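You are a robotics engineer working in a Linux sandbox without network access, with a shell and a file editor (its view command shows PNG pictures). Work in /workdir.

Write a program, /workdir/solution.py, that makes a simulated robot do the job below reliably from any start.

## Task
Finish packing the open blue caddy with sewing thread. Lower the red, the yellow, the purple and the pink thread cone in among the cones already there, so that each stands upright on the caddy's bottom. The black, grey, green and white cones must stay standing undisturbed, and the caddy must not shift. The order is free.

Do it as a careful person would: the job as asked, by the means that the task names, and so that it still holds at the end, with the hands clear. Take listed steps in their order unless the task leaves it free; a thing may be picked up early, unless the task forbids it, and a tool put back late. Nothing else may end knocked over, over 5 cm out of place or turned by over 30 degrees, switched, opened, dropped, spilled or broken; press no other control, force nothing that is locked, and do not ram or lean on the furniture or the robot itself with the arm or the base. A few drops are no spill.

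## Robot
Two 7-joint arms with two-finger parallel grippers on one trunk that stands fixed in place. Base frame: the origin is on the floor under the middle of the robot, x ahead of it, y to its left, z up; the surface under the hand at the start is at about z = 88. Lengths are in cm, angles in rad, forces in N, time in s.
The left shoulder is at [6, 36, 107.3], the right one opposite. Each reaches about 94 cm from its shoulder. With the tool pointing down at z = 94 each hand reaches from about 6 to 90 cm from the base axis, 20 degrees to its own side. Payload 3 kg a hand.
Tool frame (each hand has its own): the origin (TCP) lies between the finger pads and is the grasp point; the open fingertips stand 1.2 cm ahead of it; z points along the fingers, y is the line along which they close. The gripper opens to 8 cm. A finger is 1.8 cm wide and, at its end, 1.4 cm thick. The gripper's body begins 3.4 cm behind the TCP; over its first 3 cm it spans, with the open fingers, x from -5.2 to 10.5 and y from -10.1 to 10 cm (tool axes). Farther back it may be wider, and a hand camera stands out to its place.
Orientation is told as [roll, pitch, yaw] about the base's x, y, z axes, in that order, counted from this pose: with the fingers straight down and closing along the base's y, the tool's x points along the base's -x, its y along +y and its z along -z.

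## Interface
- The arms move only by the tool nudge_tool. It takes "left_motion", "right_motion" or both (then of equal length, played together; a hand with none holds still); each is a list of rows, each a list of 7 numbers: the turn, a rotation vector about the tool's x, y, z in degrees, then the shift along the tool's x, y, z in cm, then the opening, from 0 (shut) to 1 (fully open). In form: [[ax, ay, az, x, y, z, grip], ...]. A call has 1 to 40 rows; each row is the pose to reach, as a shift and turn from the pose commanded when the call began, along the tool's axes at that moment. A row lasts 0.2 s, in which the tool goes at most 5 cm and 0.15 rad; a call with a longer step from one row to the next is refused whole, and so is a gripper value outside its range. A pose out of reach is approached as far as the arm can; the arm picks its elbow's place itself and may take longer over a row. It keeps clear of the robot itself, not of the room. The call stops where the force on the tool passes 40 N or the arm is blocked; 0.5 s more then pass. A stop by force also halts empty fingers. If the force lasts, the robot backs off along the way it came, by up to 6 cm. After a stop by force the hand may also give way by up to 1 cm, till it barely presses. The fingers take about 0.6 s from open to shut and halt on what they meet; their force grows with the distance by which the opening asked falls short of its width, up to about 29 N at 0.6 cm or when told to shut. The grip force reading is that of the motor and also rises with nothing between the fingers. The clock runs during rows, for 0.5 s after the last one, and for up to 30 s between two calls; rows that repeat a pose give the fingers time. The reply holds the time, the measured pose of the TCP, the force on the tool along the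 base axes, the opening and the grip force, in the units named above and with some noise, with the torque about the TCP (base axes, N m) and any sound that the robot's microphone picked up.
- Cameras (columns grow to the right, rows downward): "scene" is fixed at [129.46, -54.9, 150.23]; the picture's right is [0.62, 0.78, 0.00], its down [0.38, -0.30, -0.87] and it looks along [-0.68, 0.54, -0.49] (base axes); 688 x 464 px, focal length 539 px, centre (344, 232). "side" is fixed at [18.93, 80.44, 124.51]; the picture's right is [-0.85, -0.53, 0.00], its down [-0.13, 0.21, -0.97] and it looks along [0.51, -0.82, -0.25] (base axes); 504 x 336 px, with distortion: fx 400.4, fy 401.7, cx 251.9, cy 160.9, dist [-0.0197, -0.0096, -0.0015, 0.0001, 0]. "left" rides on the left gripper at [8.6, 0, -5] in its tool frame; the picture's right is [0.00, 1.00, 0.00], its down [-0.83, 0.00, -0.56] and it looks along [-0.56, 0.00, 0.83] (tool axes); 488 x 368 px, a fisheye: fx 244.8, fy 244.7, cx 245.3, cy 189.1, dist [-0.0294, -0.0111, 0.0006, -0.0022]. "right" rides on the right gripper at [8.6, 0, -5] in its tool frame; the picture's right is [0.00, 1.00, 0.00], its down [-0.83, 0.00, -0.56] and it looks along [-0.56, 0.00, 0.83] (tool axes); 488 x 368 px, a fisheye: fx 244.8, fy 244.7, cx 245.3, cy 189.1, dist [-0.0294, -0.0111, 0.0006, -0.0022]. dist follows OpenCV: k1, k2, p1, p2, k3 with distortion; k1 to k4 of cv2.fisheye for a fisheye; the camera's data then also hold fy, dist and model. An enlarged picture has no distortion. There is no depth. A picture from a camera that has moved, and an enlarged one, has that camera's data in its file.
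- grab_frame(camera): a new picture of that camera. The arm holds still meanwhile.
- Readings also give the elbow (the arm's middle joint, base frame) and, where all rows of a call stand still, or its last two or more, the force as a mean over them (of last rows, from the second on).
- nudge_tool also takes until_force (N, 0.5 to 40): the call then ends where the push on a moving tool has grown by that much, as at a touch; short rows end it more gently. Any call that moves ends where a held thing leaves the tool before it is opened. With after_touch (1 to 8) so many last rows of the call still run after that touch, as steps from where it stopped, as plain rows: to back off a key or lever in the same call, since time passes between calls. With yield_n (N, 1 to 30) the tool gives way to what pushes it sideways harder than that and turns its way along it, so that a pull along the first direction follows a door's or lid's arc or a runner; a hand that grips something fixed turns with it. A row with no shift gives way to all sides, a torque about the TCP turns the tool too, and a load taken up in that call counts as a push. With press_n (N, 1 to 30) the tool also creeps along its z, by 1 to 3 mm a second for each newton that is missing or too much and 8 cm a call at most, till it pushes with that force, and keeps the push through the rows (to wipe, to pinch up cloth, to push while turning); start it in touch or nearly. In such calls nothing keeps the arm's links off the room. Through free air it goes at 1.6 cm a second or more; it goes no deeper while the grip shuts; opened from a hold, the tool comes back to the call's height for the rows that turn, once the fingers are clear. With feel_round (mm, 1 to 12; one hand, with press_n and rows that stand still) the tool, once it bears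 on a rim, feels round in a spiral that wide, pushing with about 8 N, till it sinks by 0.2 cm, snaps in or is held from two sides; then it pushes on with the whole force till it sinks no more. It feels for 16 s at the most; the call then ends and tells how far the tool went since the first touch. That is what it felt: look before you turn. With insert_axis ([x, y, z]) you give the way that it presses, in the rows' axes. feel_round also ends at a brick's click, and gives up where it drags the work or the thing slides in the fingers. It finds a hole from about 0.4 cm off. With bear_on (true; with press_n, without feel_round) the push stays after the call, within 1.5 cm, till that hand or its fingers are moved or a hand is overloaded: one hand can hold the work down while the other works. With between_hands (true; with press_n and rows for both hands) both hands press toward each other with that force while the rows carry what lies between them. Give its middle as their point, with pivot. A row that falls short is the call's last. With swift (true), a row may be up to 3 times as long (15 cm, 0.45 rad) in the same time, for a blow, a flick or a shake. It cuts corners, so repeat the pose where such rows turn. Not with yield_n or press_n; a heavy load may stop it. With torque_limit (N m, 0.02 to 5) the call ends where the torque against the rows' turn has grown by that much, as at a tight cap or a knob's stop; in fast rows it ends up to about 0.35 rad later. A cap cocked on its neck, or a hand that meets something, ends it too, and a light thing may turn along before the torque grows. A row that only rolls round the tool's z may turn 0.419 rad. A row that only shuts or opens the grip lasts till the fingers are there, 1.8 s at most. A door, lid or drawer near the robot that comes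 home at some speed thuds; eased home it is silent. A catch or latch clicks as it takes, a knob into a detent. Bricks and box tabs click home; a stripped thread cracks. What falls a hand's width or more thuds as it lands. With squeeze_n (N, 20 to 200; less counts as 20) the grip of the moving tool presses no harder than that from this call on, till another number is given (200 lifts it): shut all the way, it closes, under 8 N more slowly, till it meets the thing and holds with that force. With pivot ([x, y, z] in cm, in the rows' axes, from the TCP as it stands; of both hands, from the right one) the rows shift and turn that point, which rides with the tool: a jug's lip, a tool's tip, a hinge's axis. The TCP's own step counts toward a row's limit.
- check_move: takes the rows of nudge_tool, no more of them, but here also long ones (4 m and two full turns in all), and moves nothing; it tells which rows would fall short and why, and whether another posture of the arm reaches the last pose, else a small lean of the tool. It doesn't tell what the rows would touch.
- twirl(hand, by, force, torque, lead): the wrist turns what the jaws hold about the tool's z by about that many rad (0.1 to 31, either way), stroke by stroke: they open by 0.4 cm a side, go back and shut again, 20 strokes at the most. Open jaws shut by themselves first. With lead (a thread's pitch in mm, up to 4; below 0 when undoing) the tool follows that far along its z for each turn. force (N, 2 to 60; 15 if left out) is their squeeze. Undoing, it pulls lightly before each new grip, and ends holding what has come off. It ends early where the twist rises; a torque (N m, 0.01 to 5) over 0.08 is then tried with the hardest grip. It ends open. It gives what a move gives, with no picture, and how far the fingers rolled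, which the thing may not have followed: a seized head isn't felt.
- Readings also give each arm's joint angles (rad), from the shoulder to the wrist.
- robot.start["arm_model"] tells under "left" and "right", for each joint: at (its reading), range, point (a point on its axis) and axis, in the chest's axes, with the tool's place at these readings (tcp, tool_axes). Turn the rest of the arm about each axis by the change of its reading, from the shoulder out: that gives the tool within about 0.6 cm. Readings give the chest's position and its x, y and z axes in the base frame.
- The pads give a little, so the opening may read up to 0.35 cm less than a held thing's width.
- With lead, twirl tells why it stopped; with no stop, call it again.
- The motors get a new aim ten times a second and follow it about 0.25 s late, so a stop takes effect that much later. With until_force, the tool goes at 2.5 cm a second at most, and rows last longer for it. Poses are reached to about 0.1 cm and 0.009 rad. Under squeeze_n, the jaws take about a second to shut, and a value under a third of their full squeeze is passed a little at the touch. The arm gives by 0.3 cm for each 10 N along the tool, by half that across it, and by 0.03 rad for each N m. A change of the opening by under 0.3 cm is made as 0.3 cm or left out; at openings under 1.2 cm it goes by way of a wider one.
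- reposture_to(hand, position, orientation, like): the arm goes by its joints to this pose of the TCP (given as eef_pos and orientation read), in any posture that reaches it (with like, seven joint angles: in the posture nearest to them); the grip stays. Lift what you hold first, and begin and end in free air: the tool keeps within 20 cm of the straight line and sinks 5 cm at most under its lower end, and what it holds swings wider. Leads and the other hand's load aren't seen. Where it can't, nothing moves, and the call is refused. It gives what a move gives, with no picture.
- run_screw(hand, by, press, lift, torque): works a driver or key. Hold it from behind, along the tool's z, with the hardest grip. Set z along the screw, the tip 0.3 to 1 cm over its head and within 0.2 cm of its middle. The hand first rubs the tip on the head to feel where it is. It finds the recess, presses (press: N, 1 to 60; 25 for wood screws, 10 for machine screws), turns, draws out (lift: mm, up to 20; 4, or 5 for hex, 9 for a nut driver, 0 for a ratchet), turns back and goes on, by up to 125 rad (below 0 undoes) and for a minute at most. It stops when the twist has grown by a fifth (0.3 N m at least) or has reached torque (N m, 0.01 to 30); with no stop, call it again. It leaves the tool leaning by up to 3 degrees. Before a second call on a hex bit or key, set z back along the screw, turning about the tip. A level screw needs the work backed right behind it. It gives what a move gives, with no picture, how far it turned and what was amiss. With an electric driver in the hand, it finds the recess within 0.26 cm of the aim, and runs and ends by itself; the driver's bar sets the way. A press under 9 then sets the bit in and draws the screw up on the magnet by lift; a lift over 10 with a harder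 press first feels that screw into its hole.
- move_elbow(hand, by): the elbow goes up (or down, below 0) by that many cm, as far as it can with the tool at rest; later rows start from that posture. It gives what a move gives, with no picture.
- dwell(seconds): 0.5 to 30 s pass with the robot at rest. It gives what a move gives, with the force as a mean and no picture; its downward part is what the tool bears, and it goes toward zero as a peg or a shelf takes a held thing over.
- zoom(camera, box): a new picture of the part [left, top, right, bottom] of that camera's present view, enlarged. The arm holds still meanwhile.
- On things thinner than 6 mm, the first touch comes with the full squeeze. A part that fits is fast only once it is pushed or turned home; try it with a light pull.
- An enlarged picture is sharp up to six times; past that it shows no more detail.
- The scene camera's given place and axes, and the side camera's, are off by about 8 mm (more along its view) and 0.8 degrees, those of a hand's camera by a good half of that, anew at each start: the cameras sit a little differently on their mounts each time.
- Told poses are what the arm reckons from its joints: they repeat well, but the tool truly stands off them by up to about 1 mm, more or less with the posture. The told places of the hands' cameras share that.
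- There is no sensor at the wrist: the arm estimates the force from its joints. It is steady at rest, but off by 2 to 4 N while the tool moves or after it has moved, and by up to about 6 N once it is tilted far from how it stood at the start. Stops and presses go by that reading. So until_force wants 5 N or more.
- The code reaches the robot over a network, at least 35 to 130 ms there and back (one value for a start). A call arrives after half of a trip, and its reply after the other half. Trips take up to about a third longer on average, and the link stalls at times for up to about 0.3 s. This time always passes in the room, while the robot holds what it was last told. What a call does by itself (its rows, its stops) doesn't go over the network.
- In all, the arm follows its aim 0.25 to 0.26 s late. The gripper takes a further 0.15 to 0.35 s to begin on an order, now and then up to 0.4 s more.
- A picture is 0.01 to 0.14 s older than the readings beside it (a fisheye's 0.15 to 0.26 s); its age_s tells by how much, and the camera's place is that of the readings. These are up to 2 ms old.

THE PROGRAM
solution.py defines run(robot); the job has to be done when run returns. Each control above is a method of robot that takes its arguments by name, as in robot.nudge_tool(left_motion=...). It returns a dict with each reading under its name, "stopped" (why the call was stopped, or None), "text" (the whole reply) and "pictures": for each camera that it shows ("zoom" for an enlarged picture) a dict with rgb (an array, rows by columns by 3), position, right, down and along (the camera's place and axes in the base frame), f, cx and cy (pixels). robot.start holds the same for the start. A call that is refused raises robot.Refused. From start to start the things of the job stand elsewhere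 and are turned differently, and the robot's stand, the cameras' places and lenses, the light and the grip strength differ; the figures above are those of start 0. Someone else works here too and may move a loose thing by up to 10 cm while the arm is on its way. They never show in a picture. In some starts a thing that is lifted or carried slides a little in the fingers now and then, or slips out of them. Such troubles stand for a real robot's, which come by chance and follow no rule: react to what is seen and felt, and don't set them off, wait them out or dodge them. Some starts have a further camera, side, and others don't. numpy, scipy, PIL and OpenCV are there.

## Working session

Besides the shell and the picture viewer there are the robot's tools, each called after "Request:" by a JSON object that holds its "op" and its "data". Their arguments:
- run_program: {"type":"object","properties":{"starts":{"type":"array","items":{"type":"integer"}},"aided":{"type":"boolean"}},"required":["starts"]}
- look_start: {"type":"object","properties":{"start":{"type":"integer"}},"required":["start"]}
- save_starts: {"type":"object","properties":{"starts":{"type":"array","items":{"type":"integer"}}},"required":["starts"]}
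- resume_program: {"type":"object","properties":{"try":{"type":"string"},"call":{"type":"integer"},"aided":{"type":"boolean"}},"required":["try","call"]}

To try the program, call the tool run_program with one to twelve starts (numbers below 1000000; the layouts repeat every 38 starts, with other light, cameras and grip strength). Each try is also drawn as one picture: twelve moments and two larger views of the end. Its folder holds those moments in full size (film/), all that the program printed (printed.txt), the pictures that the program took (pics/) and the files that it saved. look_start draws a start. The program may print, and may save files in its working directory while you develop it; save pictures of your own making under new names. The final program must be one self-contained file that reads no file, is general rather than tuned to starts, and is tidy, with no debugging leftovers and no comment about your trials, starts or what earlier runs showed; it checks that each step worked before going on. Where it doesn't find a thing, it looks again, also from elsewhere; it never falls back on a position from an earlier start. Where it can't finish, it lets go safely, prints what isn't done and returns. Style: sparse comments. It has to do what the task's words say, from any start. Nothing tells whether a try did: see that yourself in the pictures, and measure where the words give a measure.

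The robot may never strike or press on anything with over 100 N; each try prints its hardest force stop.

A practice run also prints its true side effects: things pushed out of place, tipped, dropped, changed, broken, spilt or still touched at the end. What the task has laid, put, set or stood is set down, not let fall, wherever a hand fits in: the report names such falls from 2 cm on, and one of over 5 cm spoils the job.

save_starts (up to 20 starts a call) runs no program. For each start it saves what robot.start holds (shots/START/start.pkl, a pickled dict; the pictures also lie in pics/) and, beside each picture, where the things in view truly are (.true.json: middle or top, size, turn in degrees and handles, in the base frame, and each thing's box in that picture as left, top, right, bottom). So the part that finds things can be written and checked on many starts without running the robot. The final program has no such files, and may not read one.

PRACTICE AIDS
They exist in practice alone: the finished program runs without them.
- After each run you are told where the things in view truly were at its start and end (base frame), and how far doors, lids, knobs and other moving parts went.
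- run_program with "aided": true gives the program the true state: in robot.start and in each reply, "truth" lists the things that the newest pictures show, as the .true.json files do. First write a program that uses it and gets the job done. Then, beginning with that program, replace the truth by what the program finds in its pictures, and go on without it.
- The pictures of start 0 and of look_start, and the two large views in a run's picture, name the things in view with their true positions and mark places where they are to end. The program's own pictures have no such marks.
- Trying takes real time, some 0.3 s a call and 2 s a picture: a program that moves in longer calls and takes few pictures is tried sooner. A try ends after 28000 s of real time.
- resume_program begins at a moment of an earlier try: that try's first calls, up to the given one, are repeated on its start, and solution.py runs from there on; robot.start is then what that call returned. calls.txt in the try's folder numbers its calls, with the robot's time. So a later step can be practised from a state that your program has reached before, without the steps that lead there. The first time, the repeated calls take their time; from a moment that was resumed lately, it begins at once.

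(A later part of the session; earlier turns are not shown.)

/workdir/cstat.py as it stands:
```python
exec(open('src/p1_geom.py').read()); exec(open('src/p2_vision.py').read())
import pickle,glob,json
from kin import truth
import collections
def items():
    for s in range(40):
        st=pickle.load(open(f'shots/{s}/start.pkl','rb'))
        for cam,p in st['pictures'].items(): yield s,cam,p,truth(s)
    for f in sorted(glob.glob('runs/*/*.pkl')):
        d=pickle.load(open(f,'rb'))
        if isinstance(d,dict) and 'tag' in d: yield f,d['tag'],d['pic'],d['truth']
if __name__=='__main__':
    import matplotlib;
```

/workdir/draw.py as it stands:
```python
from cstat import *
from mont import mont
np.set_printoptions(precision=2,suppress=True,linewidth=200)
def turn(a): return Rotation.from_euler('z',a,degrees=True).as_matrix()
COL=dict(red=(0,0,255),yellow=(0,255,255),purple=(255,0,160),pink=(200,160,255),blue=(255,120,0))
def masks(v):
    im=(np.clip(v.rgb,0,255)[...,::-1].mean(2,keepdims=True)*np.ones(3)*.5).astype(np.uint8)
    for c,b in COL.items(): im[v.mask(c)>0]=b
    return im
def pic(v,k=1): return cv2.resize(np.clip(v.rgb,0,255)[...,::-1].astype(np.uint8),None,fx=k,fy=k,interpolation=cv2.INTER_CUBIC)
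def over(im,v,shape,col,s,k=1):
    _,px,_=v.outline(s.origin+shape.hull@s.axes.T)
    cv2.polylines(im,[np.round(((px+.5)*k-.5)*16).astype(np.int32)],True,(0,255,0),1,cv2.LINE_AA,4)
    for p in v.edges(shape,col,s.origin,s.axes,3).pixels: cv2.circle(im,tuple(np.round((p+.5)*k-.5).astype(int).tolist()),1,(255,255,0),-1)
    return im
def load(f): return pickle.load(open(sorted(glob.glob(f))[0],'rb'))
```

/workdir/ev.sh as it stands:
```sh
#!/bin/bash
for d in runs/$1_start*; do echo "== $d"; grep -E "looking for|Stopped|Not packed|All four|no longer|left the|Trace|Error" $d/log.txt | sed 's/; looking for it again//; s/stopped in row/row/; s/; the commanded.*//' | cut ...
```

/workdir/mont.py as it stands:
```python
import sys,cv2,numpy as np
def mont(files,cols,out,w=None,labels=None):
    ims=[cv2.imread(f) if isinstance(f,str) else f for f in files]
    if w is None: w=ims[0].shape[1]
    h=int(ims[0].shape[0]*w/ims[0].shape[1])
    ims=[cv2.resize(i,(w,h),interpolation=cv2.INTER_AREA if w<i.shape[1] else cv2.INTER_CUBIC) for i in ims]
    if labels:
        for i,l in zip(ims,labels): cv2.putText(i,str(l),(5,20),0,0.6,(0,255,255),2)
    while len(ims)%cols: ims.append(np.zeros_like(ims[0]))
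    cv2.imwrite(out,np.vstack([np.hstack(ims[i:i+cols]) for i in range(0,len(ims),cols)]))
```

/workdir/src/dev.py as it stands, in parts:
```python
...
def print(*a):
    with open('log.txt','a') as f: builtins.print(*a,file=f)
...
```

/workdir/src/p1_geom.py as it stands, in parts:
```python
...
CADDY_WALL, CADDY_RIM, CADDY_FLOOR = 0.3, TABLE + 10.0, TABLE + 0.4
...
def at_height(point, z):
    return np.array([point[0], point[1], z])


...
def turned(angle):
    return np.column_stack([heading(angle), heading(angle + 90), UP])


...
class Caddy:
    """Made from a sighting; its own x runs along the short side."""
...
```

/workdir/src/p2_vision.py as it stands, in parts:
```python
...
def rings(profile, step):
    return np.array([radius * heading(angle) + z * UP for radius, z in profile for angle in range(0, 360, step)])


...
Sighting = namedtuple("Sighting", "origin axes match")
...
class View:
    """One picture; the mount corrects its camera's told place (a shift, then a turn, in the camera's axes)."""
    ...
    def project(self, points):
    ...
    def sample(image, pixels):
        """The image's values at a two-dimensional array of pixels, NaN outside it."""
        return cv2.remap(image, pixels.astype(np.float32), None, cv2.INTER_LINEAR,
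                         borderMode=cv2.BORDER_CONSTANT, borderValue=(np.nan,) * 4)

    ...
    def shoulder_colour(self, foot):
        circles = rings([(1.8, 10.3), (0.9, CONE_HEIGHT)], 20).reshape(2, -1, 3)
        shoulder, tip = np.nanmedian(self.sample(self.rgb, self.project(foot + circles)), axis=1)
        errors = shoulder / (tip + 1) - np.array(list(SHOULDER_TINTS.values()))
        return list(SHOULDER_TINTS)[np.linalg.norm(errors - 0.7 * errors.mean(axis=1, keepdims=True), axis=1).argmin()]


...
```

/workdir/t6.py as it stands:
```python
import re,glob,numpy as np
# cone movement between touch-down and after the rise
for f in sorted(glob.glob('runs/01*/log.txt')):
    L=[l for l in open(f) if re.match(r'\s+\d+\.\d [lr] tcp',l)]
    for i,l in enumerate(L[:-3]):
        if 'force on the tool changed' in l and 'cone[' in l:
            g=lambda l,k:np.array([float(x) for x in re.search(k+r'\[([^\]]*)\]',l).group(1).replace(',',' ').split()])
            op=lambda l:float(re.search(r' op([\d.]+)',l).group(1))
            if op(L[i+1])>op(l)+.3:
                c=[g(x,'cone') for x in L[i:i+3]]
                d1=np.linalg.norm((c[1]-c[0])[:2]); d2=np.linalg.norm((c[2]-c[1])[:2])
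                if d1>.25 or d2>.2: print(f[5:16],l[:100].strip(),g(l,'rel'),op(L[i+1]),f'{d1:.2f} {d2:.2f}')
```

Request:
{"op": "run_program", "data": {"starts": [64,65,66,67,68,69,70,71,72,73,74,75], "aided": true}}

```text
start 64: the program ran to its end; ended at 296 s after 142 calls; force stops 0; side effects: none; picture: runs/016_start64/film.png
truly, at the start (base frame, cm): thread cone middle [55.4, 44.9, 93.7], turned -37.0 degrees; room caddy top [67.1, -2.0, 88.3], turned -90.0 degrees; thread cone middle [67.9, 21.5, 93.7], turned 79.0 degrees; thread cone middle [61.5, -28.1, 93.7], turned -47.0 degrees; thread cone middle [71.4, -33.3, 93.7], turned -128.0 degrees; thread cone middle [73.6, 8.5, 94.1], turned 180.0 degrees; thread cone middle [73.6, -12.5, 94.1], turned 180.0 degrees; thread cone middle [60.6, 8.5, 94.1], turned 180.0 degrees; thread cone middle [60.6, -12.5, 94.1], turned 180.0 degrees; room caddy middle [67.1, -2.0, 93.0], turned -90.0 degrees; laundry list pad middle [68.0, -48.0, 88.4], turned -86.0 degrees
truly, at the end (base frame, cm): thread cone middle [67.1, 4.0, 94.1], turned -60.0 degrees; room caddy top [67.1, -2.0, 88.3], turned -90.0 degrees; thread cone middle [61.1, -1.6, 94.1], turned 71.0 degrees; thread cone middle [72.9, -2.0, 94.1], turned -27.0 degrees; thread cone middle [67.0, -7.6, 94.1], turned -105.0 degrees; thread cone middle [73.6, 8.5, 94.1], turned 180.0 degrees; thread cone middle [73.6, -12.5, 94.1], turned 180.0 degrees; thread cone middle [60.6, 8.5, 94.1], turned 180.0 degrees; thread cone middle [60.6, -12.5, 94.1], turned 180.0 degrees; laundry list pad middle [68.0, -48.0, 88.4], turned -86.0 degrees; film sleeve middle [75.0, 45.0, 88.0], its own corners [[85.0, 58.0, 88.0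], [65.0, 58.0, 88.0], [65.0, 32.0, 88.0], [85.0, 32.0, 88.0]], 100% lying open
truly, parts that move: tickets drawer slides from 0 (shut) to 390 (open) mm: 0 at the start, 0 to 0 on the way, 0 at the end; bag sealer timer dial turns from -80 (shut) to 80 (open) degrees: -80 at the start, -80 to -80 on the way, -80 at the end; ticket printer power switch turns from 0 (shut) to 24 (open) degrees: -0 at the start, -0 to -0 on the way, -0 at the end; ticket printer print key slides from 0 (shut) to 3 (open) mm: -0 at the start, -0 to -0 on the way, -0 at the end; bag sealer arm turns from 0 (shut) to 18 (open) degrees: -0 at the start, -0 to -0 on the way, -0 at the end

start 65: the program ran to its end; ended at 294 s after 142 calls; force stops 0; side effects: none; picture: runs/016_start65/film.png
truly, at the start (base frame, cm): thread cone middle [94.2, 32.7, 93.7], turned -117.0 degrees; room caddy top [83.0, -2.0, 88.3], turned -90.0 degrees; thread cone middle [84.0, 21.1, 93.7], turned -92.0 degrees; thread cone middle [59.2, -20.7, 93.7], turned 58.0 degrees; thread cone middle [83.3, -32.8, 93.7], turned -64.0 degrees; thread cone middle [89.5, 8.5, 94.1], turned 180.0 degrees; thread cone middle [89.5, -12.5, 94.1], turned 180.0 degrees; thread cone middle [76.5, 8.5, 94.1], turned 180.0 degrees; thread cone middle [76.5, -12.5, 94.1], turned 180.0 degrees; room caddy middle [83.0, -2.0, 93.0], turned -90.0 degrees; laundry list pad middle [73.0, -48.0, 88.4], turned -86.0 degrees
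truly, at the end (base frame, cm): thread cone middle [77.3, -2.1, 94.1], turned -143.0 degrees; room caddy top [83.0, -2.0, 88.3], turned -90.0 degrees; thread cone middle [83.1, 3.7, 94.1], turned -75.0 degrees; thread cone middle [88.9, -2.3, 94.1], turned 44.0 degrees; thread cone middle [82.9, -7.7, 94.1], turned -56.0 degrees; thread cone middle [89.5, 8.5, 94.1], turned 180.0 degrees; thread cone middle [89.5, -12.5, 94.1], turned 180.0 degrees; thread cone middle [76.5, 8.5, 94.1], turned 180.0 degrees; thread cone middle [76.5, -12.5, 94.1], turned 180.0 degrees; laundry list pad middle [73.0, -48.0, 88.4], turned -86.0 degrees
truly, parts that move: bag sealer timer dial turns from -80 (shut) to 80 (open) degrees: -80 at the start, -80 to -80 on the way, -80 at the end; tickets drawer slides from 0 (shut) to 390 (open) mm: 0 at the start, 0 to 0 on the way, 0 at the end; bag sealer arm turns from 0 (shut) to 18 (open) degrees: -0 at the start, -0 to -0 on the way, -0 at the end; ticket printer power switch turns from 0 (shut) to 24 (open) degrees: -0 at the start, -0 to -0 on the way, -0 at the end; ticket printer print key slides from 0 (shut) to 3 (open) mm: -0 at the start, -0 to -0 on the way, -0 at the end

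start 66: the program ran to its end; ended at 363 s after 166 calls; force stops 0; side effects: none; picture: runs/016_start66/film.png
truly, at the start (base frame, cm): thread cone middle [74.8, 26.0, 93.7], turned -44.0 degrees; room caddy top [81.8, 3.0, 88.3], turned -90.0 degrees; thread cone middle [85.9, 30.6, 93.7], turned -84.0 degrees; thread cone middle [86.3, -24.4, 93.7], turned -130.0 degrees; thread cone middle [98.3, -39.1, 93.7], turned 178.0 degrees; thread cone middle [88.3, 13.5, 94.1], turned 180.0 degrees; thread cone middle [88.3, -7.5, 94.1], turned 180.0 degrees; thread cone middle [75.3, 13.5, 94.1], turned 180.0 degrees; thread cone middle [75.3, -7.5, 94.1], turned 180.0 degrees; laundry list pad middle [68.0, -43.0, 88.4], turned -86.0 degrees; film sleeve middle [75.0, 50.0, 88.0], its own corners [[85.0, 63.0, 88.0], [65.0, 63.0, 88.0], [65.0, 37.0, 88.0], [85.0, 37.0, 88.0]], 100% lying open; room caddy middle [81.8, 3.0, 93.0], turned -90.0 degrees
truly, at the end (base frame, cm): thread cone middle [87.4, 3.2, 94.1], turned -18.0 degrees; room caddy top [81.8, 3.0, 88.3], turned -90.0 degrees; thread cone middle [81.7, 8.9, 94.1], turned -89.0 degrees; thread cone middle [81.8, -3.0, 94.1], turned -145.0 degrees; thread cone middle [76.0, 3.5, 94.1], turned 180.0 degrees; thread cone middle [88.3, 13.5, 94.1], turned 180.0 degrees; thread cone middle [88.3, -7.5, 94.1], turned 180.0 degrees; thread cone middle [75.3, 13.5, 94.1], turned 180.0 degrees; thread cone middle [75.3, -7.5, 94.1], turned 180.0 degrees; laundry list pad middle [68.0, -43.0, 88.4], turned -86.0 degrees; film sleeve middle [75.0, 50.0, 88.0], its own corners [[85.0, 63.0, 88.0], [65.0, 63.0, 88.0], [65.0, 37.0, 88.0], [85.0, 37.0, 88.0]], 100% lying open
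truly, parts that move: bag sealer timer dial turns from -80 (shut) to 80 (open) degrees: -80 at the start, -80 to -80 on the way, -80 at the end; bag sealer arm turns from 0 (shut) to 18 (open) degrees: -0 at the start, -0 to -0 on the way, -0 at the end; tickets drawer slides from 0 (shut) to 390 (open) mm: 0 at the start, 0 to 0 on the way, 0 at the end; ticket printer power switch turns from 0 (shut) to 24 (open) degrees: -0 at the start, -0 to -0 on the way, -0 at the end; ticket printer print key slides from 0 (shut) to 3 (open) mm: -0 at the start, -0 to -0 on the way, -0 at the end; ticket printer lid turns from 0 (shut) to 95 (open) degrees: -0 at the start, -0 to -0 on the way, -0 at the end

start 67: the program ran to its end; ended at 314 s after 148 calls; force stops 0; side effects: none; picture: runs/016_start67/film.png
truly, at the start (base frame, cm): thread cone middle [55.9, 16.0, 93.7], turned -141.0 degrees; room caddy top [75.0, -13.9, 88.3], turned -90.0 degrees; thread cone middle [75.8, 23.7, 93.7], turned -5.0 degrees; thread cone middle [73.4, -40.8, 93.7], turned 107.0 degrees; thread cone middle [89.5, -49.3, 93.7], turned -156.0 degrees; thread cone middle [81.5, -3.4, 94.1], turned 180.0 degrees; thread cone middle [81.5, -24.4, 94.1], turned 180.0 degrees; thread cone middle [68.5, -3.4, 94.1], turned 180.0 degrees; thread cone middle [68.5, -24.4, 94.1], turned 180.0 degrees; film sleeve middle [75.0, 40.0, 88.0], its own corners [[85.0, 53.0, 88.0], [65.0, 53.0, 88.0], [65.0, 27.0, 88.0], [85.0, 27.0, 88.0]], 100% lying open; room caddy middle [75.0, -13.9, 93.0], turned -90.0 degrees; laundry list pad middle [68.0, -53.0, 88.4], turned -86.0 degrees
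truly, at the end (base frame, cm): thread cone middle [75.0, -8.4, 94.1], turned -122.0 degrees; room caddy top [75.0, -13.9, 88.3], turned -90.0 degrees; thread cone middle [69.1, -14.0, 94.1], turned -24.0 degrees; thread cone middle [80.7, -14.0, 94.1], turned 83.0 degrees; thread cone middle [74.9, -19.6, 94.1], turned -58.0 degrees; thread cone middle [81.5, -3.4, 94.1], turned 180.0 degrees; thread cone middle [81.5, -24.4, 94.1], turned 180.0 degrees; thread cone middle [68.5, -3.4, 94.1], turned 180.0 degrees; thread cone middle [68.5, -24.4, 94.1], turned 180.0 degrees; laundry list pad middle [68.0, -53.0, 88.4], turned -86.0 degrees; film sleeve middle [75.0, 40.0, 88.0], its own corners [[85.0, 53.0, 88.0], [65.0, 53.0, 88.0], [65.0, 27.0, 88.0], [85.0, 27.0, 88.0]], 100% lying open
truly, parts that move: tickets drawer slides from 0 (shut) to 390 (open) mm: 0 at the start, 0 to 0 on the way, 0 at the end; bag sealer timer dial turns from -80 (shut) to 80 (open) degrees: -80 at the start, -80 to -80 on the way, -80 at the end; bag sealer arm turns from 0 (shut) to 18 (open) degrees: -0 at the start, -0 to -0 on the way, -0 at the end; ticket printer power switch turns from 0 (shut) to 24 (open) degrees: -0 at the start, -0 to -0 on the way, -0 at the end; ticket printer print key slides from 0 (shut) to 3 (open) mm: -0 at the start, -0 to -0 on the way, -0 at the end; ticket printer lid turns from 0 (shut) to 95 (open) degrees: -0 at the start, -0 to -0 on the way, -0 at the end

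start 68: the program ran to its end; ended at 330 s after 155 calls; force stops 0; side effects: none; picture: runs/016_start68/film.png
truly, at the start (base frame, cm): thread cone middle [60.2, 21.1, 93.7], turned 28.0 degrees; room caddy top [81.2, -2.0, 88.3], turned -90.0 degrees; thread cone middle [76.3, 27.1, 93.7], turned 129.0 degrees; thread cone middle [83.6, -36.9, 93.7], turned -112.0 degrees; thread cone middle [84.5, -49.5, 93.7], turned -54.0 degrees; thread cone middle [87.7, 8.5, 94.1], turned 180.0 degrees; thread cone middle [87.7, -12.5, 94.1], turned -180.0 degrees; thread cone middle [74.7, 8.5, 94.1], turned -180.0 degrees; thread cone middle [74.7, -12.5, 94.1], turned -180.0 degrees; laundry list pad middle [68.0, -48.0, 88.4], turned -86.0 degrees
truly, at the end (base frame, cm): thread cone middle [75.4, -2.1, 94.1], turned 13.0 degrees; room caddy top [81.2, -2.0, 88.3], turned -90.0 degrees; thread cone middle [81.3, 3.5, 94.1], turned 132.0 degrees; thread cone middle [87.2, -2.3, 94.1], turned -109.0 degrees; thread cone middle [81.2, -7.9, 94.1], turned -39.0 degrees; thread cone middle [87.7, 8.5, 94.1], turned -180.0 degrees; thread cone middle [87.7, -12.5, 94.1], turned -180.0 degrees; thread cone middle [74.7, 8.5, 94.1], turned -180.0 degrees; thread cone middle [74.7, -12.5, 94.1], turned -180.0 degrees; laundry list pad middle [68.0, -48.0, 88.4], turned -86.0 degrees; film sleeve middle [75.0, 45.0, 88.0], its own corners [[85.0, 58.0, 88.0], [65.0, 58.0, 88.0], [65.0, 32.0, 88.0], [85.0, 32.0, 88.0]], 100% lying open
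truly, parts that move: bag sealer timer dial turns from -80 (shut) to 80 (open) degrees: -80 at the start, -80 to -80 on the way, -80 at the end; ticket printer print key slides from 0 (shut) to 3 (open) mm: -0 at the start, -0 to -0 on the way, -0 at the end; ticket printer power switch turns from 0 (shut) to 24 (open) degrees: -0 at the start, -0 to -0 on the way, -0 at the end; ticket printer lid turns from 0 (shut) to 95 (open) degrees: -0 at the start, -0 to -0 on the way, -0 at the end; tickets drawer slides from 0 (shut) to 390 (open) mm: 0 at the start, 0 to 0 on the way, 0 at the end; bag sealer arm turns from 0 (shut) to 18 (open) degrees: -0 at the start, -0 to -0 on the way, -0 at the end

start 69: the program ran to its end; ended at 293 s after 143 calls; force stops 0; side effects: none; picture: runs/016_start69/film.png
truly, at the start (base frame, cm): thread cone middle [62.5, 7.6, 93.7], turned -26.0 degrees; thread cone middle [94.5, 35.4, 93.7], turned 104.0 degrees; thread cone middle [65.8, -8.1, 93.7], turned -107.0 degrees; thread cone middle [85.7, -29.7, 93.7], turned 113.0 degrees; thread cone middle [91.4, 8.5, 94.1], turned 180.0 degrees; thread cone middle [91.4, -12.5, 94.1], turned 180.0 degrees; thread cone middle [78.4, 8.5, 94.1], turned 180.0 degrees; thread cone middle [78.4, -12.5, 94.1], turned 180.0 degrees; laundry list pad middle [73.0, -48.0, 88.4], turned -86.0 degrees; film sleeve middle [80.0, 45.0, 88.0], its own corners [[90.0, 58.0, 88.0], [70.0, 58.0, 88.0], [70.0, 32.0, 88.0], [90.0, 32.0, 88.0]], 100% lying open; room caddy middle [84.9, -2.0, 93.0], turned -90.0 degrees
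truly, at the end (base frame, cm): thread cone middle [84.9, 4.1, 94.1], turned 9.0 degrees; room caddy top [84.9, -2.0, 88.3], turned -90.0 degrees; thread cone middle [79.3, -1.9, 94.1], turned 76.0 degrees; thread cone middle [90.1, -2.3, 94.1], turned -130.0 degrees; thread cone middle [84.9, -7.8, 94.1], turned 118.0 degrees; thread cone middle [91.4, 8.5, 94.1], turned 180.0 degrees; thread cone middle [91.4, -12.5, 94.1], turned 180.0 degrees; thread cone middle [78.4, 8.5, 94.1], turned 180.0 degrees; thread cone middle [78.4, -12.5, 94.1], turned 180.0 degrees; laundry list pad middle [73.0, -48.0, 88.4], turned -86.0 degrees
truly, parts that move: bag sealer timer dial turns from -80 (shut) to 80 (open) degrees: -80 at the start, -80 to -80 on the way, -80 at the end; tickets drawer slides from 0 (shut) to 390 (open) mm: 0 at the start, 0 to 0 on the way, 0 at the end; bag sealer arm turns from 0 (shut) to 18 (open) degrees: -0 at the start, -0 to -0 on the way, -0 at the end; ticket printer power switch turns from 0 (shut) to 24 (open) degrees: -0 at the start, -0 to -0 on the way, -0 at the end; ticket printer print key slides from 0 (shut) to 3 (open) mm: -0 at the start, -0 to -0 on the way, -0 at the end

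start 70: the program ran to its end; ended at 339 s after 141 calls; force stops 0; side effects: none; picture: runs/016_start70/film.png
truly, at the start (base frame, cm): thread cone middle [61.2, 8.4, 93.7], turned -62.0 degrees; room caddy top [90.1, -2.0, 88.3], turned -90.0 degrees; thread cone middle [92.1, 25.6, 93.7], turned 164.0 degrees; thread cone middle [74.5, -30.5, 93.7], turned -127.0 degrees; thread cone middle [93.1, -26.7, 93.7], turned 107.0 degrees; thread cone middle [96.6, 8.5, 94.1], turned 180.0 degrees; thread cone middle [96.6, -12.5, 94.1], turned 180.0 degrees; thread cone middle [83.6, 8.5, 94.1], turned 180.0 degrees; thread cone middle [83.6, -12.5, 94.1], turned 180.0 degrees; film sleeve middle [80.0, 45.0, 88.0], its own corners [[90.0, 58.0, 88.0], [70.0, 58.0, 88.0], [70.0, 32.0, 88.0], [90.0, 32.0, 88.0]], 100% lying open; laundry list pad middle [73.0, -48.0, 88.4], turned -86.0 degrees
truly, at the end (base frame, cm): thread cone middle [89.9, 4.7, 94.1], turned -26.0 degrees; thread cone middle [84.3, -1.6, 94.1], turned 145.0 degrees; thread cone middle [92.3, -2.6, 94.1], turned -110.0 degrees; thread cone middle [90.0, -9.3, 94.1], turned 89.0 degrees; thread cone middle [96.6, 8.5, 94.1], turned 180.0 degrees; thread cone middle [96.6, -12.5, 94.1], turned 180.0 degrees; thread cone middle [83.6, 8.5, 94.1], turned 180.0 degrees; thread cone middle [83.6, -12.5, 94.1], turned 180.0 degrees; laundry list pad middle [73.0, -48.0, 88.4], turned -86.0 degrees
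truly, parts that move: bag sealer timer dial turns from -80 (shut) to 80 (open) degrees: -80 at the start, -80 to -80 on the way, -80 at the end; ticket printer power switch turns from 0 (shut) to 24 (open) degrees: -0 at the start, -0 to -0 on the way, -0 at the end; tickets drawer slides from 0 (shut) to 390 (open) mm: 0 at the start, 0 to 0 on the way, 0 at the end; bag sealer arm turns from 0 (shut) to 18 (open) degrees: -0 at the start, -0 to -0 on the way, -0 at the end; ticket printer print key slides from 0 (shut) to 3 (open) mm: -0 at the start, -0 to -0 on the way, -0 at the end

start 71: the program ran to its end; ended at 361 s after 169 calls; force stops 0; side effects: none; picture: runs/016_start71/film.png
truly, at the start (base frame, cm): thread cone middle [54.4, 11.9, 93.7], turned -143.0 degrees; room caddy top [75.0, -6.1, 88.3], turned -90.0 degrees; thread cone middle [91.7, 31.1, 93.7], turned 84.0 degrees; thread cone middle [80.2, -32.6, 93.7], turned -178.0 degrees; thread cone middle [89.0, -46.9, 93.7], turned 21.0 degrees; thread cone middle [81.5, 4.4, 94.1], turned 180.0 degrees; thread cone middle [81.5, -16.6, 94.1], turned 180.0 degrees; thread cone middle [68.5, 4.4, 94.1], turned 180.0 degrees; thread cone middle [68.5, -16.6, 94.1], turned 180.0 degrees; room caddy middle [75.0, -6.1, 93.0], turned -90.0 degrees; laundry list pad middle [68.0, -48.0, 88.4], turned -86.0 degrees; film sleeve middle [75.0, 45.0, 88.0], its own corners [[85.0, 58.0, 88.0], [65.0, 58.0, 88.0], [65.0, 32.0, 88.0], [85.0, 32.0, 88.0]], 100% lying open; bag sealer timer dial middle [96.8, 30.0, 91.2], turned to -80.0 degrees (shut -80.0, open 80.0)
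truly, at the end (base frame, cm): thread cone middle [74.9, -0.4, 94.1], turned -129.0 degrees; room caddy top [75.0, -6.1, 88.3], turned -90.0 degrees; thread cone middle [69.2, -6.2, 94.1], turned 63.0 degrees; thread cone middle [74.9, -11.8, 94.1], turned -161.0 degrees; thread cone middle [80.7, -6.1, 94.1], turned 67.0 degrees; thread cone middle [81.5, 4.4, 94.1], turned 180.0 degrees; thread cone middle [81.5, -16.6, 94.1], turned 180.0 degrees; thread cone middle [68.5, 4.4, 94.1], turned 180.0 degrees; thread cone middle [68.5, -16.6, 94.1], turned 180.0 degrees; laundry list pad middle [68.0, -48.0, 88.4], turned -86.0 degrees; film sleeve middle [75.0, 45.0, 88.0], its own corners [[85.0, 58.0, 88.0], [65.0, 58.0, 88.0], [65.0, 32.0, 88.0], [85.0, 32.0, 88.0]], 100% lying open
truly, parts that move: bag sealer timer dial turns from -80 (shut) to 80 (open) degrees: -80 at the start, -80 to -80 on the way, -80 at the end; ticket printer print key slides from 0 (shut) to 3 (open) mm: -0 at the start, -0 to -0 on the way, -0 at the end; ticket printer power switch turns from 0 (shut) to 24 (open) degrees: -0 at the start, -0 to -0 on the way, -0 at the end; ticket printer lid turns from 0 (shut) to 95 (open) degrees: -0 at the start, -0 to -0 on the way, -0 at the end; tickets drawer slides from 0 (shut) to 390 (open) mm: 0 at the start, 0 to 0 on the way, 0 at the end; bag sealer arm turns from 0 (shut) to 18 (open) degrees: -0 at the start, -0 to -0 on the way, -0 at the end

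start 72: the program ran to its end; ended at 327 s after 154 calls; force stops 0; side effects: none; picture: runs/016_start72/film.png
truly, at the start (base frame, cm): thread cone middle [54.9, 24.1, 93.7], turned 17.0 degrees; room caddy top [67.4, -2.0, 88.3], turned -90.0 degrees; thread cone middle [89.1, 40.3, 93.7], turned 96.0 degrees; thread cone middle [63.6, -35.5, 93.7], turned -37.0 degrees; thread cone middle [90.0, -18.9, 93.7], turned -143.0 degrees; thread cone middle [73.9, 8.5, 94.1], turned 180.0 degrees; thread cone middle [73.9, -12.5, 94.1], turned 180.0 degrees; thread cone middle [60.9, 8.5, 94.1], turned 180.0 degrees; thread cone middle [60.9, -12.5, 94.1], turned 180.0 degrees; room caddy middle [67.4, -2.0, 93.0], turned -90.0 degrees; laundry list pad middle [68.0, -48.0, 88.4], turned -86.0 degrees
truly, at the end (base frame, cm): thread cone middle [67.2, 3.8, 94.1], turned 15.0 degrees; room caddy top [67.4, -2.0, 88.3], turned -90.0 degrees; thread cone middle [61.3, -2.0, 94.1], turned 68.0 degrees; thread cone middle [67.2, -7.9, 94.1], turned -13.0 degrees; thread cone middle [73.2, -2.2, 94.1], turned -118.0 degrees; thread cone middle [73.9, 8.5, 94.1], turned 180.0 degrees; thread cone middle [73.9, -12.5, 94.1], turned 180.0 degrees; thread cone middle [60.9, 8.5, 94.1], turned 180.0 degrees; thread cone middle [60.9, -12.5, 94.1], turned 180.0 degrees; laundry list pad middle [68.0, -48.0, 88.4], turned -86.0 degrees; film sleeve middle [75.0, 45.0, 88.0], its own corners [[85.0, 58.0, 88.0], [65.0, 58.0, 88.0], [65.0, 32.0, 88.0], [85.0, 32.0, 88.0]], 100% lying open
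truly, parts that move: tickets drawer slides from 0 (shut) to 390 (open) mm: 0 at the start, 0 to 0 on the way, 0 at the end; bag sealer timer dial turns from -80 (shut) to 80 (open) degrees: -80 at the start, -80 to -80 on the way, -80 at the end; ticket printer power switch turns from 0 (shut) to 24 (open) degrees: -0 at the start, -0 to -0 on the way, -0 at the end; bag sealer arm turns from 0 (shut) to 18 (open) degrees: -0 at the start, -0 to -0 on the way, -0 at the end

start 73: the program ran to its end; ended at 293 s after 140 calls; force stops 0; side effects: none; picture: runs/016_start73/film.png
truly, at the start (base frame, cm): thread cone middle [59.4, 23.6, 93.7], turned 75.0 degrees; room caddy top [84.4, -2.0, 88.3], turned -90.0 degrees; thread cone middle [90.8, 33.5, 93.7], turned 48.0 degrees; thread cone middle [61.3, -9.4, 93.7], turned 48.0 degrees; thread cone middle [89.9, -43.6, 93.7], turned -43.0 degrees; thread cone middle [90.9, 8.5, 94.1], turned 180.0 degrees; thread cone middle [90.9, -12.5, 94.1], turned 180.0 degrees; thread cone middle [77.9, 8.5, 94.1], turned 180.0 degrees; thread cone middle [77.9, -12.5, 94.1], turned 180.0 degrees; laundry list pad middle [68.0, -48.0, 88.4], turned -86.0 degrees; film sleeve middle [75.0, 45.0, 88.0], its own corners [[85.0, 58.0, 88.0], [65.0, 58.0, 88.0], [65.0, 32.0, 88.0], [85.0, 32.0, 88.0]], 100% lying open; room caddy middle [84.4, -2.0, 93.0], turned -90.0 degrees; bag sealer timer dial middle [96.8, 30.0, 91.2], turned to -80.0 degrees (shut -80.0, open 80.0)
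truly, at the end (base frame, cm): thread cone middle [84.4, 3.8, 94.1], turned 96.0 degrees; room caddy top [84.4, -2.0, 88.3], turned -90.0 degrees; thread cone middle [78.6, -1.8, 94.1], turned 22.0 degrees; thread cone middle [89.7, -2.4, 94.1], turned 24.0 degrees; thread cone middle [84.4, -8.1, 94.1], turned -28.0 degrees; thread cone middle [90.9, 8.5, 94.1], turned 180.0 degrees; thread cone middle [90.9, -12.5, 94.1], turned 180.0 degrees; thread cone middle [77.9, 8.5, 94.1], turned 180.0 degrees; thread cone middle [77.9, -12.5, 94.1], turned 180.0 degrees; laundry list pad middle [68.0, -48.0, 88.4], turned -86.0 degrees; film sleeve middle [75.0, 45.0, 88.0], its own corners [[85.0, 58.0, 88.0], [65.0, 58.0, 88.0], [65.0, 32.0, 88.0], [85.0, 32.0, 88.0]], 100% lying open
truly, parts that move: bag sealer timer dial turns from -80 (shut) to 80 (open) degrees: -80 at the start, -80 to -80 on the way, -80 at the end; bag sealer arm turns from 0 (shut) to 18 (open) degrees: -0 at the start, -0 to -0 on the way, -0 at the end; tickets drawer slides from 0 (shut) to 390 (open) mm: 0 at the start, 0 to 0 on the way, 0 at the end; ticket printer print key slides from 0 (shut) to 3 (open) mm: -0 at the start, -0 to -0 on the way, -0 at the end; ticket printer power switch turns from 0 (shut) to 24 (open) degrees: -0 at the start, -0 to -0 on the way, -0 at the end; ticket printer lid turns from 0 (shut) to 95 (open) degrees: -0 at the start, -0 to -0 on the way, -0 at the end

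start 74: the program ran to its end; ended at 309 s after 146 calls; force stops 0; side effects: none; picture: runs/016_start74/film.png
truly, at the start (base frame, cm): thread cone middle [54.5, 25.5, 93.7], turned -152.0 degrees; room caddy top [66.2, -2.0, 88.3], turned -90.0 degrees; thread cone middle [90.5, 37.3, 93.7], turned -106.0 degrees; thread cone middle [53.2, -26.9, 93.7], turned -158.0 degrees; thread cone middle [86.2, -33.1, 93.7], turned -93.0 degrees; thread cone middle [72.7, 8.5, 94.1], turned 180.0 degrees; thread cone middle [72.7, -12.5, 94.1], turned 180.0 degrees; thread cone middle [59.7, 8.5, 94.1], turned 180.0 degrees; thread cone middle [59.7, -12.5, 94.1], turned 180.0 degrees; room caddy middle [66.2, -2.0, 93.0], turned -90.0 degrees; film sleeve middle [75.0, 45.0, 88.0], its own corners [[85.0, 58.0, 88.0], [65.0, 58.0, 88.0], [65.0, 32.0, 88.0], [85.0, 32.0, 88.0]], 100% lying open; laundry list pad middle [68.0, -48.0, 88.4], turned -86.0 degrees; bag sealer arm middle [102.0, 40.7, 103.9], turned to -0.0 degrees (shut 0.0, open 18.0); bag sealer timer dial middle [96.8, 30.0, 91.2], turned to -80.0 degrees (shut -80.0, open 80.0)
truly, at the end (base frame, cm): thread cone middle [66.1, 3.6, 94.1], turned -156.0 degrees; room caddy top [66.2, -2.0, 88.3], turned -90.0 degrees; thread cone middle [60.2, -2.1, 94.1], turned -131.0 degrees; thread cone middle [71.9, -2.2, 94.1], turned -142.0 degrees; thread cone middle [66.0, -8.0, 94.1], turned -86.0 degrees; thread cone middle [72.7, 8.5, 94.1], turned 180.0 degrees; thread cone middle [72.7, -12.5, 94.1], turned 180.0 degrees; thread cone middle [59.7, 8.5, 94.1], turned 180.0 degrees; thread cone middle [59.7, -12.5, 94.1], turned 180.0 degrees; laundry list pad middle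 [68.0, -48.0, 88.4], turned -86.0 degrees; film sleeve middle [75.0, 45.0, 88.0], its own corners [[85.0, 58.0, 88.0], [65.0, 58.0, 88.0], [65.0, 32.0, 88.0], [85.0, 32.0, 88.0]], 100% lying open
truly, parts that move: bag sealer arm turns from 0 (shut) to 18 (open) degrees: -0 at the start, -0 to -0 on the way, -0 at the end; bag sealer timer dial turns from -80 (shut) to 80 (open) degrees: -80 at the start, -80 to -80 on the way, -80 at the end; tickets drawer slides from 0 (shut) to 390 (open) mm: 0 at the start, 0 to 0 on the way, 0 at the end; ticket printer power switch turns from 0 (shut) to 24 (open) degrees: -0 at the start, -0 to -0 on the way, -0 at the end; ticket printer lid turns from 0 (shut) to 95 (open) degrees: -0 at the start, -0 to -0 on the way, -0 at the end; ticket printer print key slides from 0 (shut) to 3 (open) mm: -0 at the start, -0 to -0 on the way, -0 at the end

start 75: the program ran to its end; ended at 296 s after 142 calls; force stops 0; side effects: none; picture: runs/016_start75/film.png
truly, at the start (base frame, cm): thread cone middle [55.8, 41.4, 93.7], turned 133.0 degrees; room caddy top [63.8, -2.0, 88.3], turned -90.0 degrees; thread cone middle [86.3, 24.5, 93.7], turned 50.0 degrees; thread cone middle [64.3, -30.1, 93.7], turned -121.0 degrees; thread cone middle [76.5, -23.2, 93.7], turned -99.0 degrees; thread cone middle [70.3, 8.5, 94.1], turned 180.0 degrees; thread cone middle [70.3, -12.5, 94.1], turned 180.0 degrees; thread cone middle [57.3, 8.5, 94.1], turned 180.0 degrees; thread cone middle [57.3, -12.5, 94.1], turned 180.0 degrees; film sleeve middle [75.0, 45.0, 88.0], its own corners [[85.0, 58.0, 88.0], [65.0, 58.0, 88.0], [65.0, 32.0, 88.0], [85.0, 32.0, 88.0]], 100% lying open; room caddy middle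 [63.8, -2.0, 93.0], turned -90.0 degrees; laundry list pad middle [68.0, -48.0, 88.4], turned -86.0 degrees; bag sealer timer dial middle [96.8, 30.0, 91.2], turned to -80.0 degrees (shut -80.0, open 80.0)
truly, at the end (base frame, cm): thread cone middle [63.9, 3.7, 94.1], turned 113.0 degrees; room caddy top [63.8, -2.0, 88.3], turned -90.0 degrees; thread cone middle [58.0, -1.9, 94.1], turned 32.0 degrees; thread cone middle [63.8, -7.7, 94.1], turned -41.0 degrees; thread cone middle [69.7, -2.1, 94.1], turned -53.0 degrees; thread cone middle [70.3, 8.5, 94.1], turned 180.0 degrees; thread cone middle [70.3, -12.5, 94.1], turned 180.0 degrees; thread cone middle [57.3, 8.5, 94.1], turned 180.0 degrees; thread cone middle [57.3, -12.5, 94.1], turned 180.0 degrees; laundry list pad middle [68.0, -48.0, 88.4], turned -86.0 degrees; film sleeve middle [75.0, 45.0, 88.0], its own corners [[85.0, 58.0, 88.0], [65.0, 58.0, 88.0], [65.0, 32.0, 88.0], [85.0, 32.0, 88.0]], 100% lying open
truly, parts that move: bag sealer timer dial turns from -80 (shut) to 80 (open) degrees: -80 at the start, -80 to -80 on the way, -80 at the end; tickets drawer slides from 0 (shut) to 390 (open) mm: 0 at the start, 0 to 0 on the way, 0 at the end; ticket printer power switch turns from 0 (shut) to 24 (open) degrees: -0 at the start, -0 to -0 on the way, -0 at the end; bag sealer arm turns from 0 (shut) to 18 (open) degrees: -0 at the start, -0 to -0 on the way, -0 at the end
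```

```bash
cd /workdir && ./ev.sh 016; grep -h -B3 "slipped\|put back\|met some" runs/016*/log.txt | cut -c1-260; grep -c SURVEY runs/016*/log.txt; python3 t6.py | grep 016; cat runs/016_start66/printed.txt | head; grep -h INSPECT runs/016*/log.txt | grep -v "set()" | head
```

```text
== runs/016_start64
      1 All four cones stand in the caddy.
== runs/016_start65
      1 All four cones stand in the caddy.
== runs/016_start66
      1   217.5 l tcp[ 86.07  30.48 103.82] err7.70 y-4 l10 op3.94 f[-0.8, -1.1, -1.1] rel[ -0.07   0.02 -10.12] cone[86.0, 30.5, 93.7] tilt0 row 6 (left hand): the held thing left the tool
      1 yellow: the cone slipped out
      1 All four cones stand in the caddy.
== runs/016_start67
      1 pink: the cone is not where it was
      1 All four cones stand in the caddy.
== runs/016_start68
      1 red: the cone is not where it was
      1 All four cones stand in the caddy.
== runs/016_start69
      1 All four cones stand in the caddy.
== runs/016_start70
      1 All four cones stand in the caddy.
== runs/016_start71
      1   279.6 r tcp[ 80.16 -32.65 111.26] err0.24 y3 l0 op0.0 f[0.8, 0.0, -1.1] rel[ -0.16   1.25 -17.56] cone[80.0, -31.4, 93.7] tilt0 row 12 (right hand): the held thing left the tool
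      1 purple: the cone slipped out
      1 All four cones stand in the caddy.
== runs/016_start72
      1 yellow: the cone is not where it was
      1 All four cones stand in the caddy.
== runs/016_start73
      1 All four cones stand in the caddy.
== runs/016_start74
      1 All four cones stand in the caddy.
== runs/016_start75
      1 All four cones stand in the caddy.
  215.9 l tcp[86.08 30.5  97.1 ] err0.02 y-4 l10 op4.91 f[0.5, 0.6, 0.4] rel[-0.18  0.   -3.3 ] cone[85.9, 30.5, 93.8] tilt0 
  217.5 l tcp[ 86.07  30.48 103.82] err7.70 y-4 l10 op3.94 f[-0.8, -1.1, -1.1] rel[ -0.07   0.02 -10.12] cone[86.0, 30.5, 93.7] tilt0 stopped in row 6 (left hand): the held thing left the tool; the commanded pose is now the 
  219.1 l tcp[ 86.07  30.5  103.84] err0.03 y-4 l10 op5.66 f[-0.9, -0.4, -0.2] rel[ -0.07   0.   -10.14] cone[86.0, 30.5, 93.7] tilt0 
yellow: the cone slipped out; looking for it again
--
  276.6 r tcp[ 80.18 -32.63  97.13] err0.02 y3 l0 op4.9 f[-0.1, 1.1, 0.2] rel[ 0.02  0.03 -3.33] cone[80.2, -32.6, 93.8] tilt0 
  279.6 r tcp[ 80.16 -32.65 111.26] err0.24 y3 l0 op0.0 f[0.8, 0.0, -1.1] rel[ -0.16   1.25 -17.56] cone[80.0, -31.4, 93.7] tilt0 stopped in row 12 (right hand): the held thing left the tool; the commanded pose is now th
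  281.1 r tcp[ 80.15 -32.63 111.29] err0.04 y3 l0 op5.67 f[0.6, 0.4, -0.7] rel[ -0.15   1.23 -17.59] cone[80.0, -31.4, 93.7] tilt0 
purple: the cone slipped out; looking for it again
runs/016_start64/log.txt:1
runs/016_start65/log.txt:1
runs/016_start66/log.txt:1
runs/016_start67/log.txt:1
runs/016_start68/log.txt:1
runs/016_start69/log.txt:1
runs/016_start70/log.txt:1
runs/016_start71/log.txt:1
runs/016_start72/log.txt:1
runs/016_start73/log.txt:1
runs/016_start74/log.txt:1
runs/016_start75/log.txt:1
   INSPECT {'grey'} [('pink', array([ 81.39, -16.72])), ('yellow', array([69.07, -6.25])), ('green', array([68.45,  4.4 ])), ('white', array([ 68.34, -16.6 ])), ('red', array([74.76, -0.39])), ('black', array([81.35,  4.43]))]
   INSPECT {'grey'} [('pink', array([ 81.39, -16.72])), ('yellow', array([69.07, -6.25])), ('green', array([68.3,  4.4])), ('red', array([74.76, -0.39])), ('black', array([81.35,  4.43])), ('white', array([ 68.34, -16.6 ]))]
   INSPECT {'grey'} [('pink', array([ 81.54, -16.72])), ('yellow', array([69.07, -6.25])), ('green', array([68.3,  4.4])), ('white', array([ 68.34, -16.75])), ('purple', array([ 74.78, -11.94])), ('black', array([81.35,  4.43])), ('red', array([74.76, -0.39]))]
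```

```bash
cd /workdir && grep -E "INSPECT|PLAN|look .*caddy|looking|All four|longer|SURVEY" runs/016_start71/log.txt | sed 's/array//g' | cut -c1-260; cat > t12.py <<'E'
from draw import *
import sys
fs=sorted(glob.glob(sys.argv[1]))
ims=[]
for f in fs:
    d=pickle.load(open(f,'rb')); v=View(d['pic'],d['mount'])
    C=[t for t in d['truth'] if t['name']=='room caddy'][0]; c=np.array(C.get('top',C.get('centre')))
    caddy=Caddy(Sighting(c,turned(0),1))
    for t in d['truth']:
        if t['name']=='thread cone' and t['centre'][2]>94:
            foot=at_height(t['centre'],CADDY_FLOOR)
            sh=np.nanmedian(v.sample(v.rgb,v.project(foot+rings([(1.8,10.3)],20))[None])[0],axis=0)
            tip=np.nanmedian(v.sample(v.rgb,v.project(foot+rings([(0.9,11.5)],20))[None])[0],axis=0)
            print(f[-32:-22],foot[:2],sh,tip,sh/tip,v.shoulder_colour(foot))
    ims.append(pic(v))
cv2.imwrite('v/a.png',np.vstack([np.hstack(ims[i:i+2]) for i in range(0,len(ims)-1,2)][-2:]))
E
python3 t12.py 'runs/016_start71/*look_into*' | tail -32
```

```text
   look 3 look_at_find_caddy
   INSPECT set() [('grey', ([ 81.39, -16.72])), ('green', ([68.3,  4.4])), ('white', ([ 68.34, -16.75])), ('black', ([81.35,  4.43]))]
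   SURVEY {'left': ([ 0.26,  0.  , -1.39, -0.1 ,  0.13,  0.29]), 'right': ([ 0.08, -0.02, -0.92,  0.05, -0.05, -0.3 ])} [74.87 -6.19 88.4 ] 0.1084929383385118 {'black': ([81.35,  4.43, 88.4 ]), 'grey': ([ 81.39, -16.72,  88.4 ]), 'green': ([68.3,  4.4, 88.4]),
PLAN right pink [ 88.8  -46.74  88.  ] [80.69 -6.15 88.4 ] score0.70 lean15 depth2.4 (-7, 8.0, 32, 6.6)
   look 16 look_at_look_into_caddy
   INSPECT set() [('grey', ([ 81.39, -16.72])), ('pink', ([80.62, -6.08])), ('green', ([68.3,  4.4])), ('white', ([ 68.34, -16.75])), ('black', ([81.35,  4.43]))]
PLAN left red [54.16 11.8  88.  ] [74.81 -0.38 88.4 ] score0.97 lean0 depth2.4 (-27, 8.0, -13, 6.6)
   look 23 look_at_look_into_caddy
   INSPECT set() [('grey', ([ 81.39, -16.72])), ('pink', ([80.62, -6.08])), ('green', ([68.3,  4.4])), ('white', ([ 68.34, -16.75])), ('black', ([81.35,  4.43])), ('red', ([74.76, -0.39]))]
PLAN left yellow [91.49 30.99 88.  ] [69.03 -6.2  88.4 ] score0.50 lean20 depth2.4 (-3, 8.0, -24, 6.6)
   look 30 look_at_look_into_caddy
   INSPECT {'grey'} [('pink', ([ 81.39, -16.72])), ('yellow', ([69.07, -6.25])), ('green', ([68.45,  4.4 ])), ('white', ([ 68.34, -16.6 ])), ('red', ([74.76, -0.39])), ('black', ([81.35,  4.43]))]
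   look 31 look_at_look_into_caddy
   INSPECT {'grey'} [('pink', ([ 81.39, -16.72])), ('yellow', ([69.07, -6.25])), ('green', ([68.3,  4.4])), ('red', ([74.76, -0.39])), ('black', ([81.35,  4.43])), ('white', ([ 68.34, -16.6 ]))]
   look 32 look_at_look_into_caddy
   INSPECT set() [('grey', ([ 81.39, -16.72])), ('pink', ([80.62, -6.08])), ('green', ([68.3,  4.4])), ('yellow', ([69.07, -6.25])), ('white', ([ 68.34, -16.75])), ('black', ([81.35,  4.43])), ('red', ([74.76, -0.39]))]
PLAN right purple [ 80.15 -32.75  88.  ] [ 74.89 -11.92  88.4 ] score0.83 lean0 depth2.4 (3, 8.0, 19, 6.6)
purple: the cone slipped out; looking for it again
   look 38 look_at_look_into_caddy
   INSPECT set() [('grey', ([ 81.39, -16.72])), ('pink', ([80.62, -6.08])), ('green', ([68.3,  4.4])), ('yellow', ([69.07, -6.25])), ('white', ([ 68.34, -16.75])), ('black', ([81.35,  4.43])), ('red', ([74.76, -0.39]))]
PLAN right purple [ 79.97 -31.45  88.  ] [ 74.89 -11.92  88.4 ] score0.83 lean0 depth2.4 (4, 8.0, 19, 6.6)
   look 45 look_at_look_into_caddy
   INSPECT {'grey'} [('pink', ([ 81.54, -16.72])), ('yellow', ([69.07, -6.25])), ('green', ([68.3,  4.4])), ('white', ([ 68.34, -16.75])), ('purple', ([ 74.78, -11.94])), ('black', ([81.35,  4.43])), ('red', ([74.76, -0.39]))]
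   look 46 look_at_look_into_caddy
   INSPECT set() [('grey', ([ 81.39, -16.72])), ('pink', ([80.62, -6.08])), ('yellow', ([68.92, -6.25])), ('white', ([ 68.19, -16.75])), ('purple', ([ 74.78, -11.94])), ('green', ([68.3,  4.4])), ('red', ([74.76, -0.39])), ('black', ([81.35,  4.43]))]
All four cones stand in the caddy.
/031_look_ [68.5  4.4] [136.64 170.58 132.95] [246.54 250.88 267.79] [0.55 0.68 0.5 ] green
/031_look_ [ 68.5 -16.6] [211.8  198.   190.45] [227.9  215.57 202.23] [0.93 0.92 0.94] white
/032_look_ [74.9 -0.4] [182.53  64.26  59.38] [241.64 251.14 258.36] [0.76 0.26 0.23] red
/032_look_ [69.2 -6.2] [208.36 184.86  77.76] [239.31 240.98 244.83] [0.87 0.77 0.32] yellow
/032_look_ [80.7 -6.1] [227.44 200.69 201.16] [241.67 252.21 270.41] [0.94 0.8  0.74] pink
/032_look_ [81.5  4.4] [72.05 69.26 68.17] [241.64 252.05 261.24] [0.3  0.27 0.26] black
/032_look_ [ 81.5 -16.6] [161.46 159.79 162.77] [241.67 252.03 259.18] [0.67 0.63 0.63] grey
/032_look_ [68.5  4.4] [121.66 155.36 126.02] [241.06 243.9  247.51] [0.5  0.64 0.51] green
/032_look_ [ 68.5 -16.6] [231.3  233.59 240.19] [240.09 244.51 248.42] [0.96 0.96 0.97] white
/038_look_ [74.9 -0.4] [184.02  64.65  59.21] [241.69 251.18 258.04] [0.76 0.26 0.23] red
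/038_look_ [69.2 -6.2] [206.75 184.38  78.21] [239.58 241.08 245.11] [0.86 0.76 0.32] yellow
/038_look_ [80.7 -6.1] [226.85 200.21 200.32] [241.69 252.21 271.  ] [0.94 0.79 0.74] pink
/038_look_ [81.5  4.4] [72.22 69.43 68.88] [241.69 252.21 262.18] [0.3  0.28 0.26] black
/038_look_ [ 81.5 -16.6] [161.2  159.57 162.11] [241.69 252.13 259.22] [0.67 0.63 0.63] grey
/038_look_ [68.5  4.4] [117.37 152.89 120.27] [241.29 244.8  248.57] [0.49 0.62 0.48] green
/038_look_ [ 68.5 -16.6] [231.35 233.84 240.28] [239.19 242.95 246.94] [0.97 0.96 0.97] white
/045_look_ [74.9 -0.4] [205.97  72.44  66.44] [247.81 250.93 268.24] [0.83 0.29 0.25] red
/045_look_ [69.2 -6.2] [229.65 199.54  81.32] [247.8  250.82 260.77] [0.93 0.8  0.31] yellow
/045_look_ [ 74.9 -11.8] [152.13 115.68 179.71] [247.81 250.94 268.41] [0.61 0.46 0.67] purple
/045_look_ [80.7 -6.1] [247.09 217.67 216.17] [247.81 250.9  268.68] [1.   0.87 0.8 ] pink
/045_look_ [81.5  4.4] [80.71 75.47 73.72] [247.81 250.94 268.08] [0.33 0.3  0.27] black
/045_look_ [ 81.5 -16.6] [180.26 173.23 174.32] [247.81 250.71 267.65] [0.73 0.69 0.65] pink
/045_look_ [68.5  4.4] [131.88 165.75 130.46] [247.81 250.94 264.73] [0.53 0.66 0.49] green
/045_look_ [ 68.5 -16.6] [247.81 249.97 257.87] [247.81 250.86 263.54] [1.   1.   0.98] white
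/046_look_ [74.9 -0.4] [191.89  61.84  56.64] [241.88 252.04 258.97] [0.79 0.25 0.22] red
/046_look_ [69.2 -6.2] [219.47 195.85  79.07] [235.03 235.51 236.14] [0.93 0.83 0.33] yellow
/046_look_ [ 74.9 -11.8] [137.88 106.58 173.51] [241.88 252.25 269.6 ] [0.57 0.42 0.64] purple
/046_look_ [80.7 -6.1] [229.6  202.09 202.13] [241.88 252.18 272.27] [0.95 0.8  0.74] pink
/046_look_ [81.5  4.4] [73.56 70.18 69.55] [241.88 252.23 262.29] [0.3  0.28 0.27] black
/046_look_ [ 81.5 -16.6] [169.97 168.62 171.41] [241.83 252.22 265.16] [0.7  0.67 0.65] grey
/046_look_ [68.5  4.4] [ 74.73 100.8   74.62] [204.53 201.63 196.2 ] [0.37 0.5  0.38] green
/046_look_ [ 68.5 -16.6] [235.98 238.44 244.44] [241.88 252.17 260.69] [0.98 0.95 0.94] white
```

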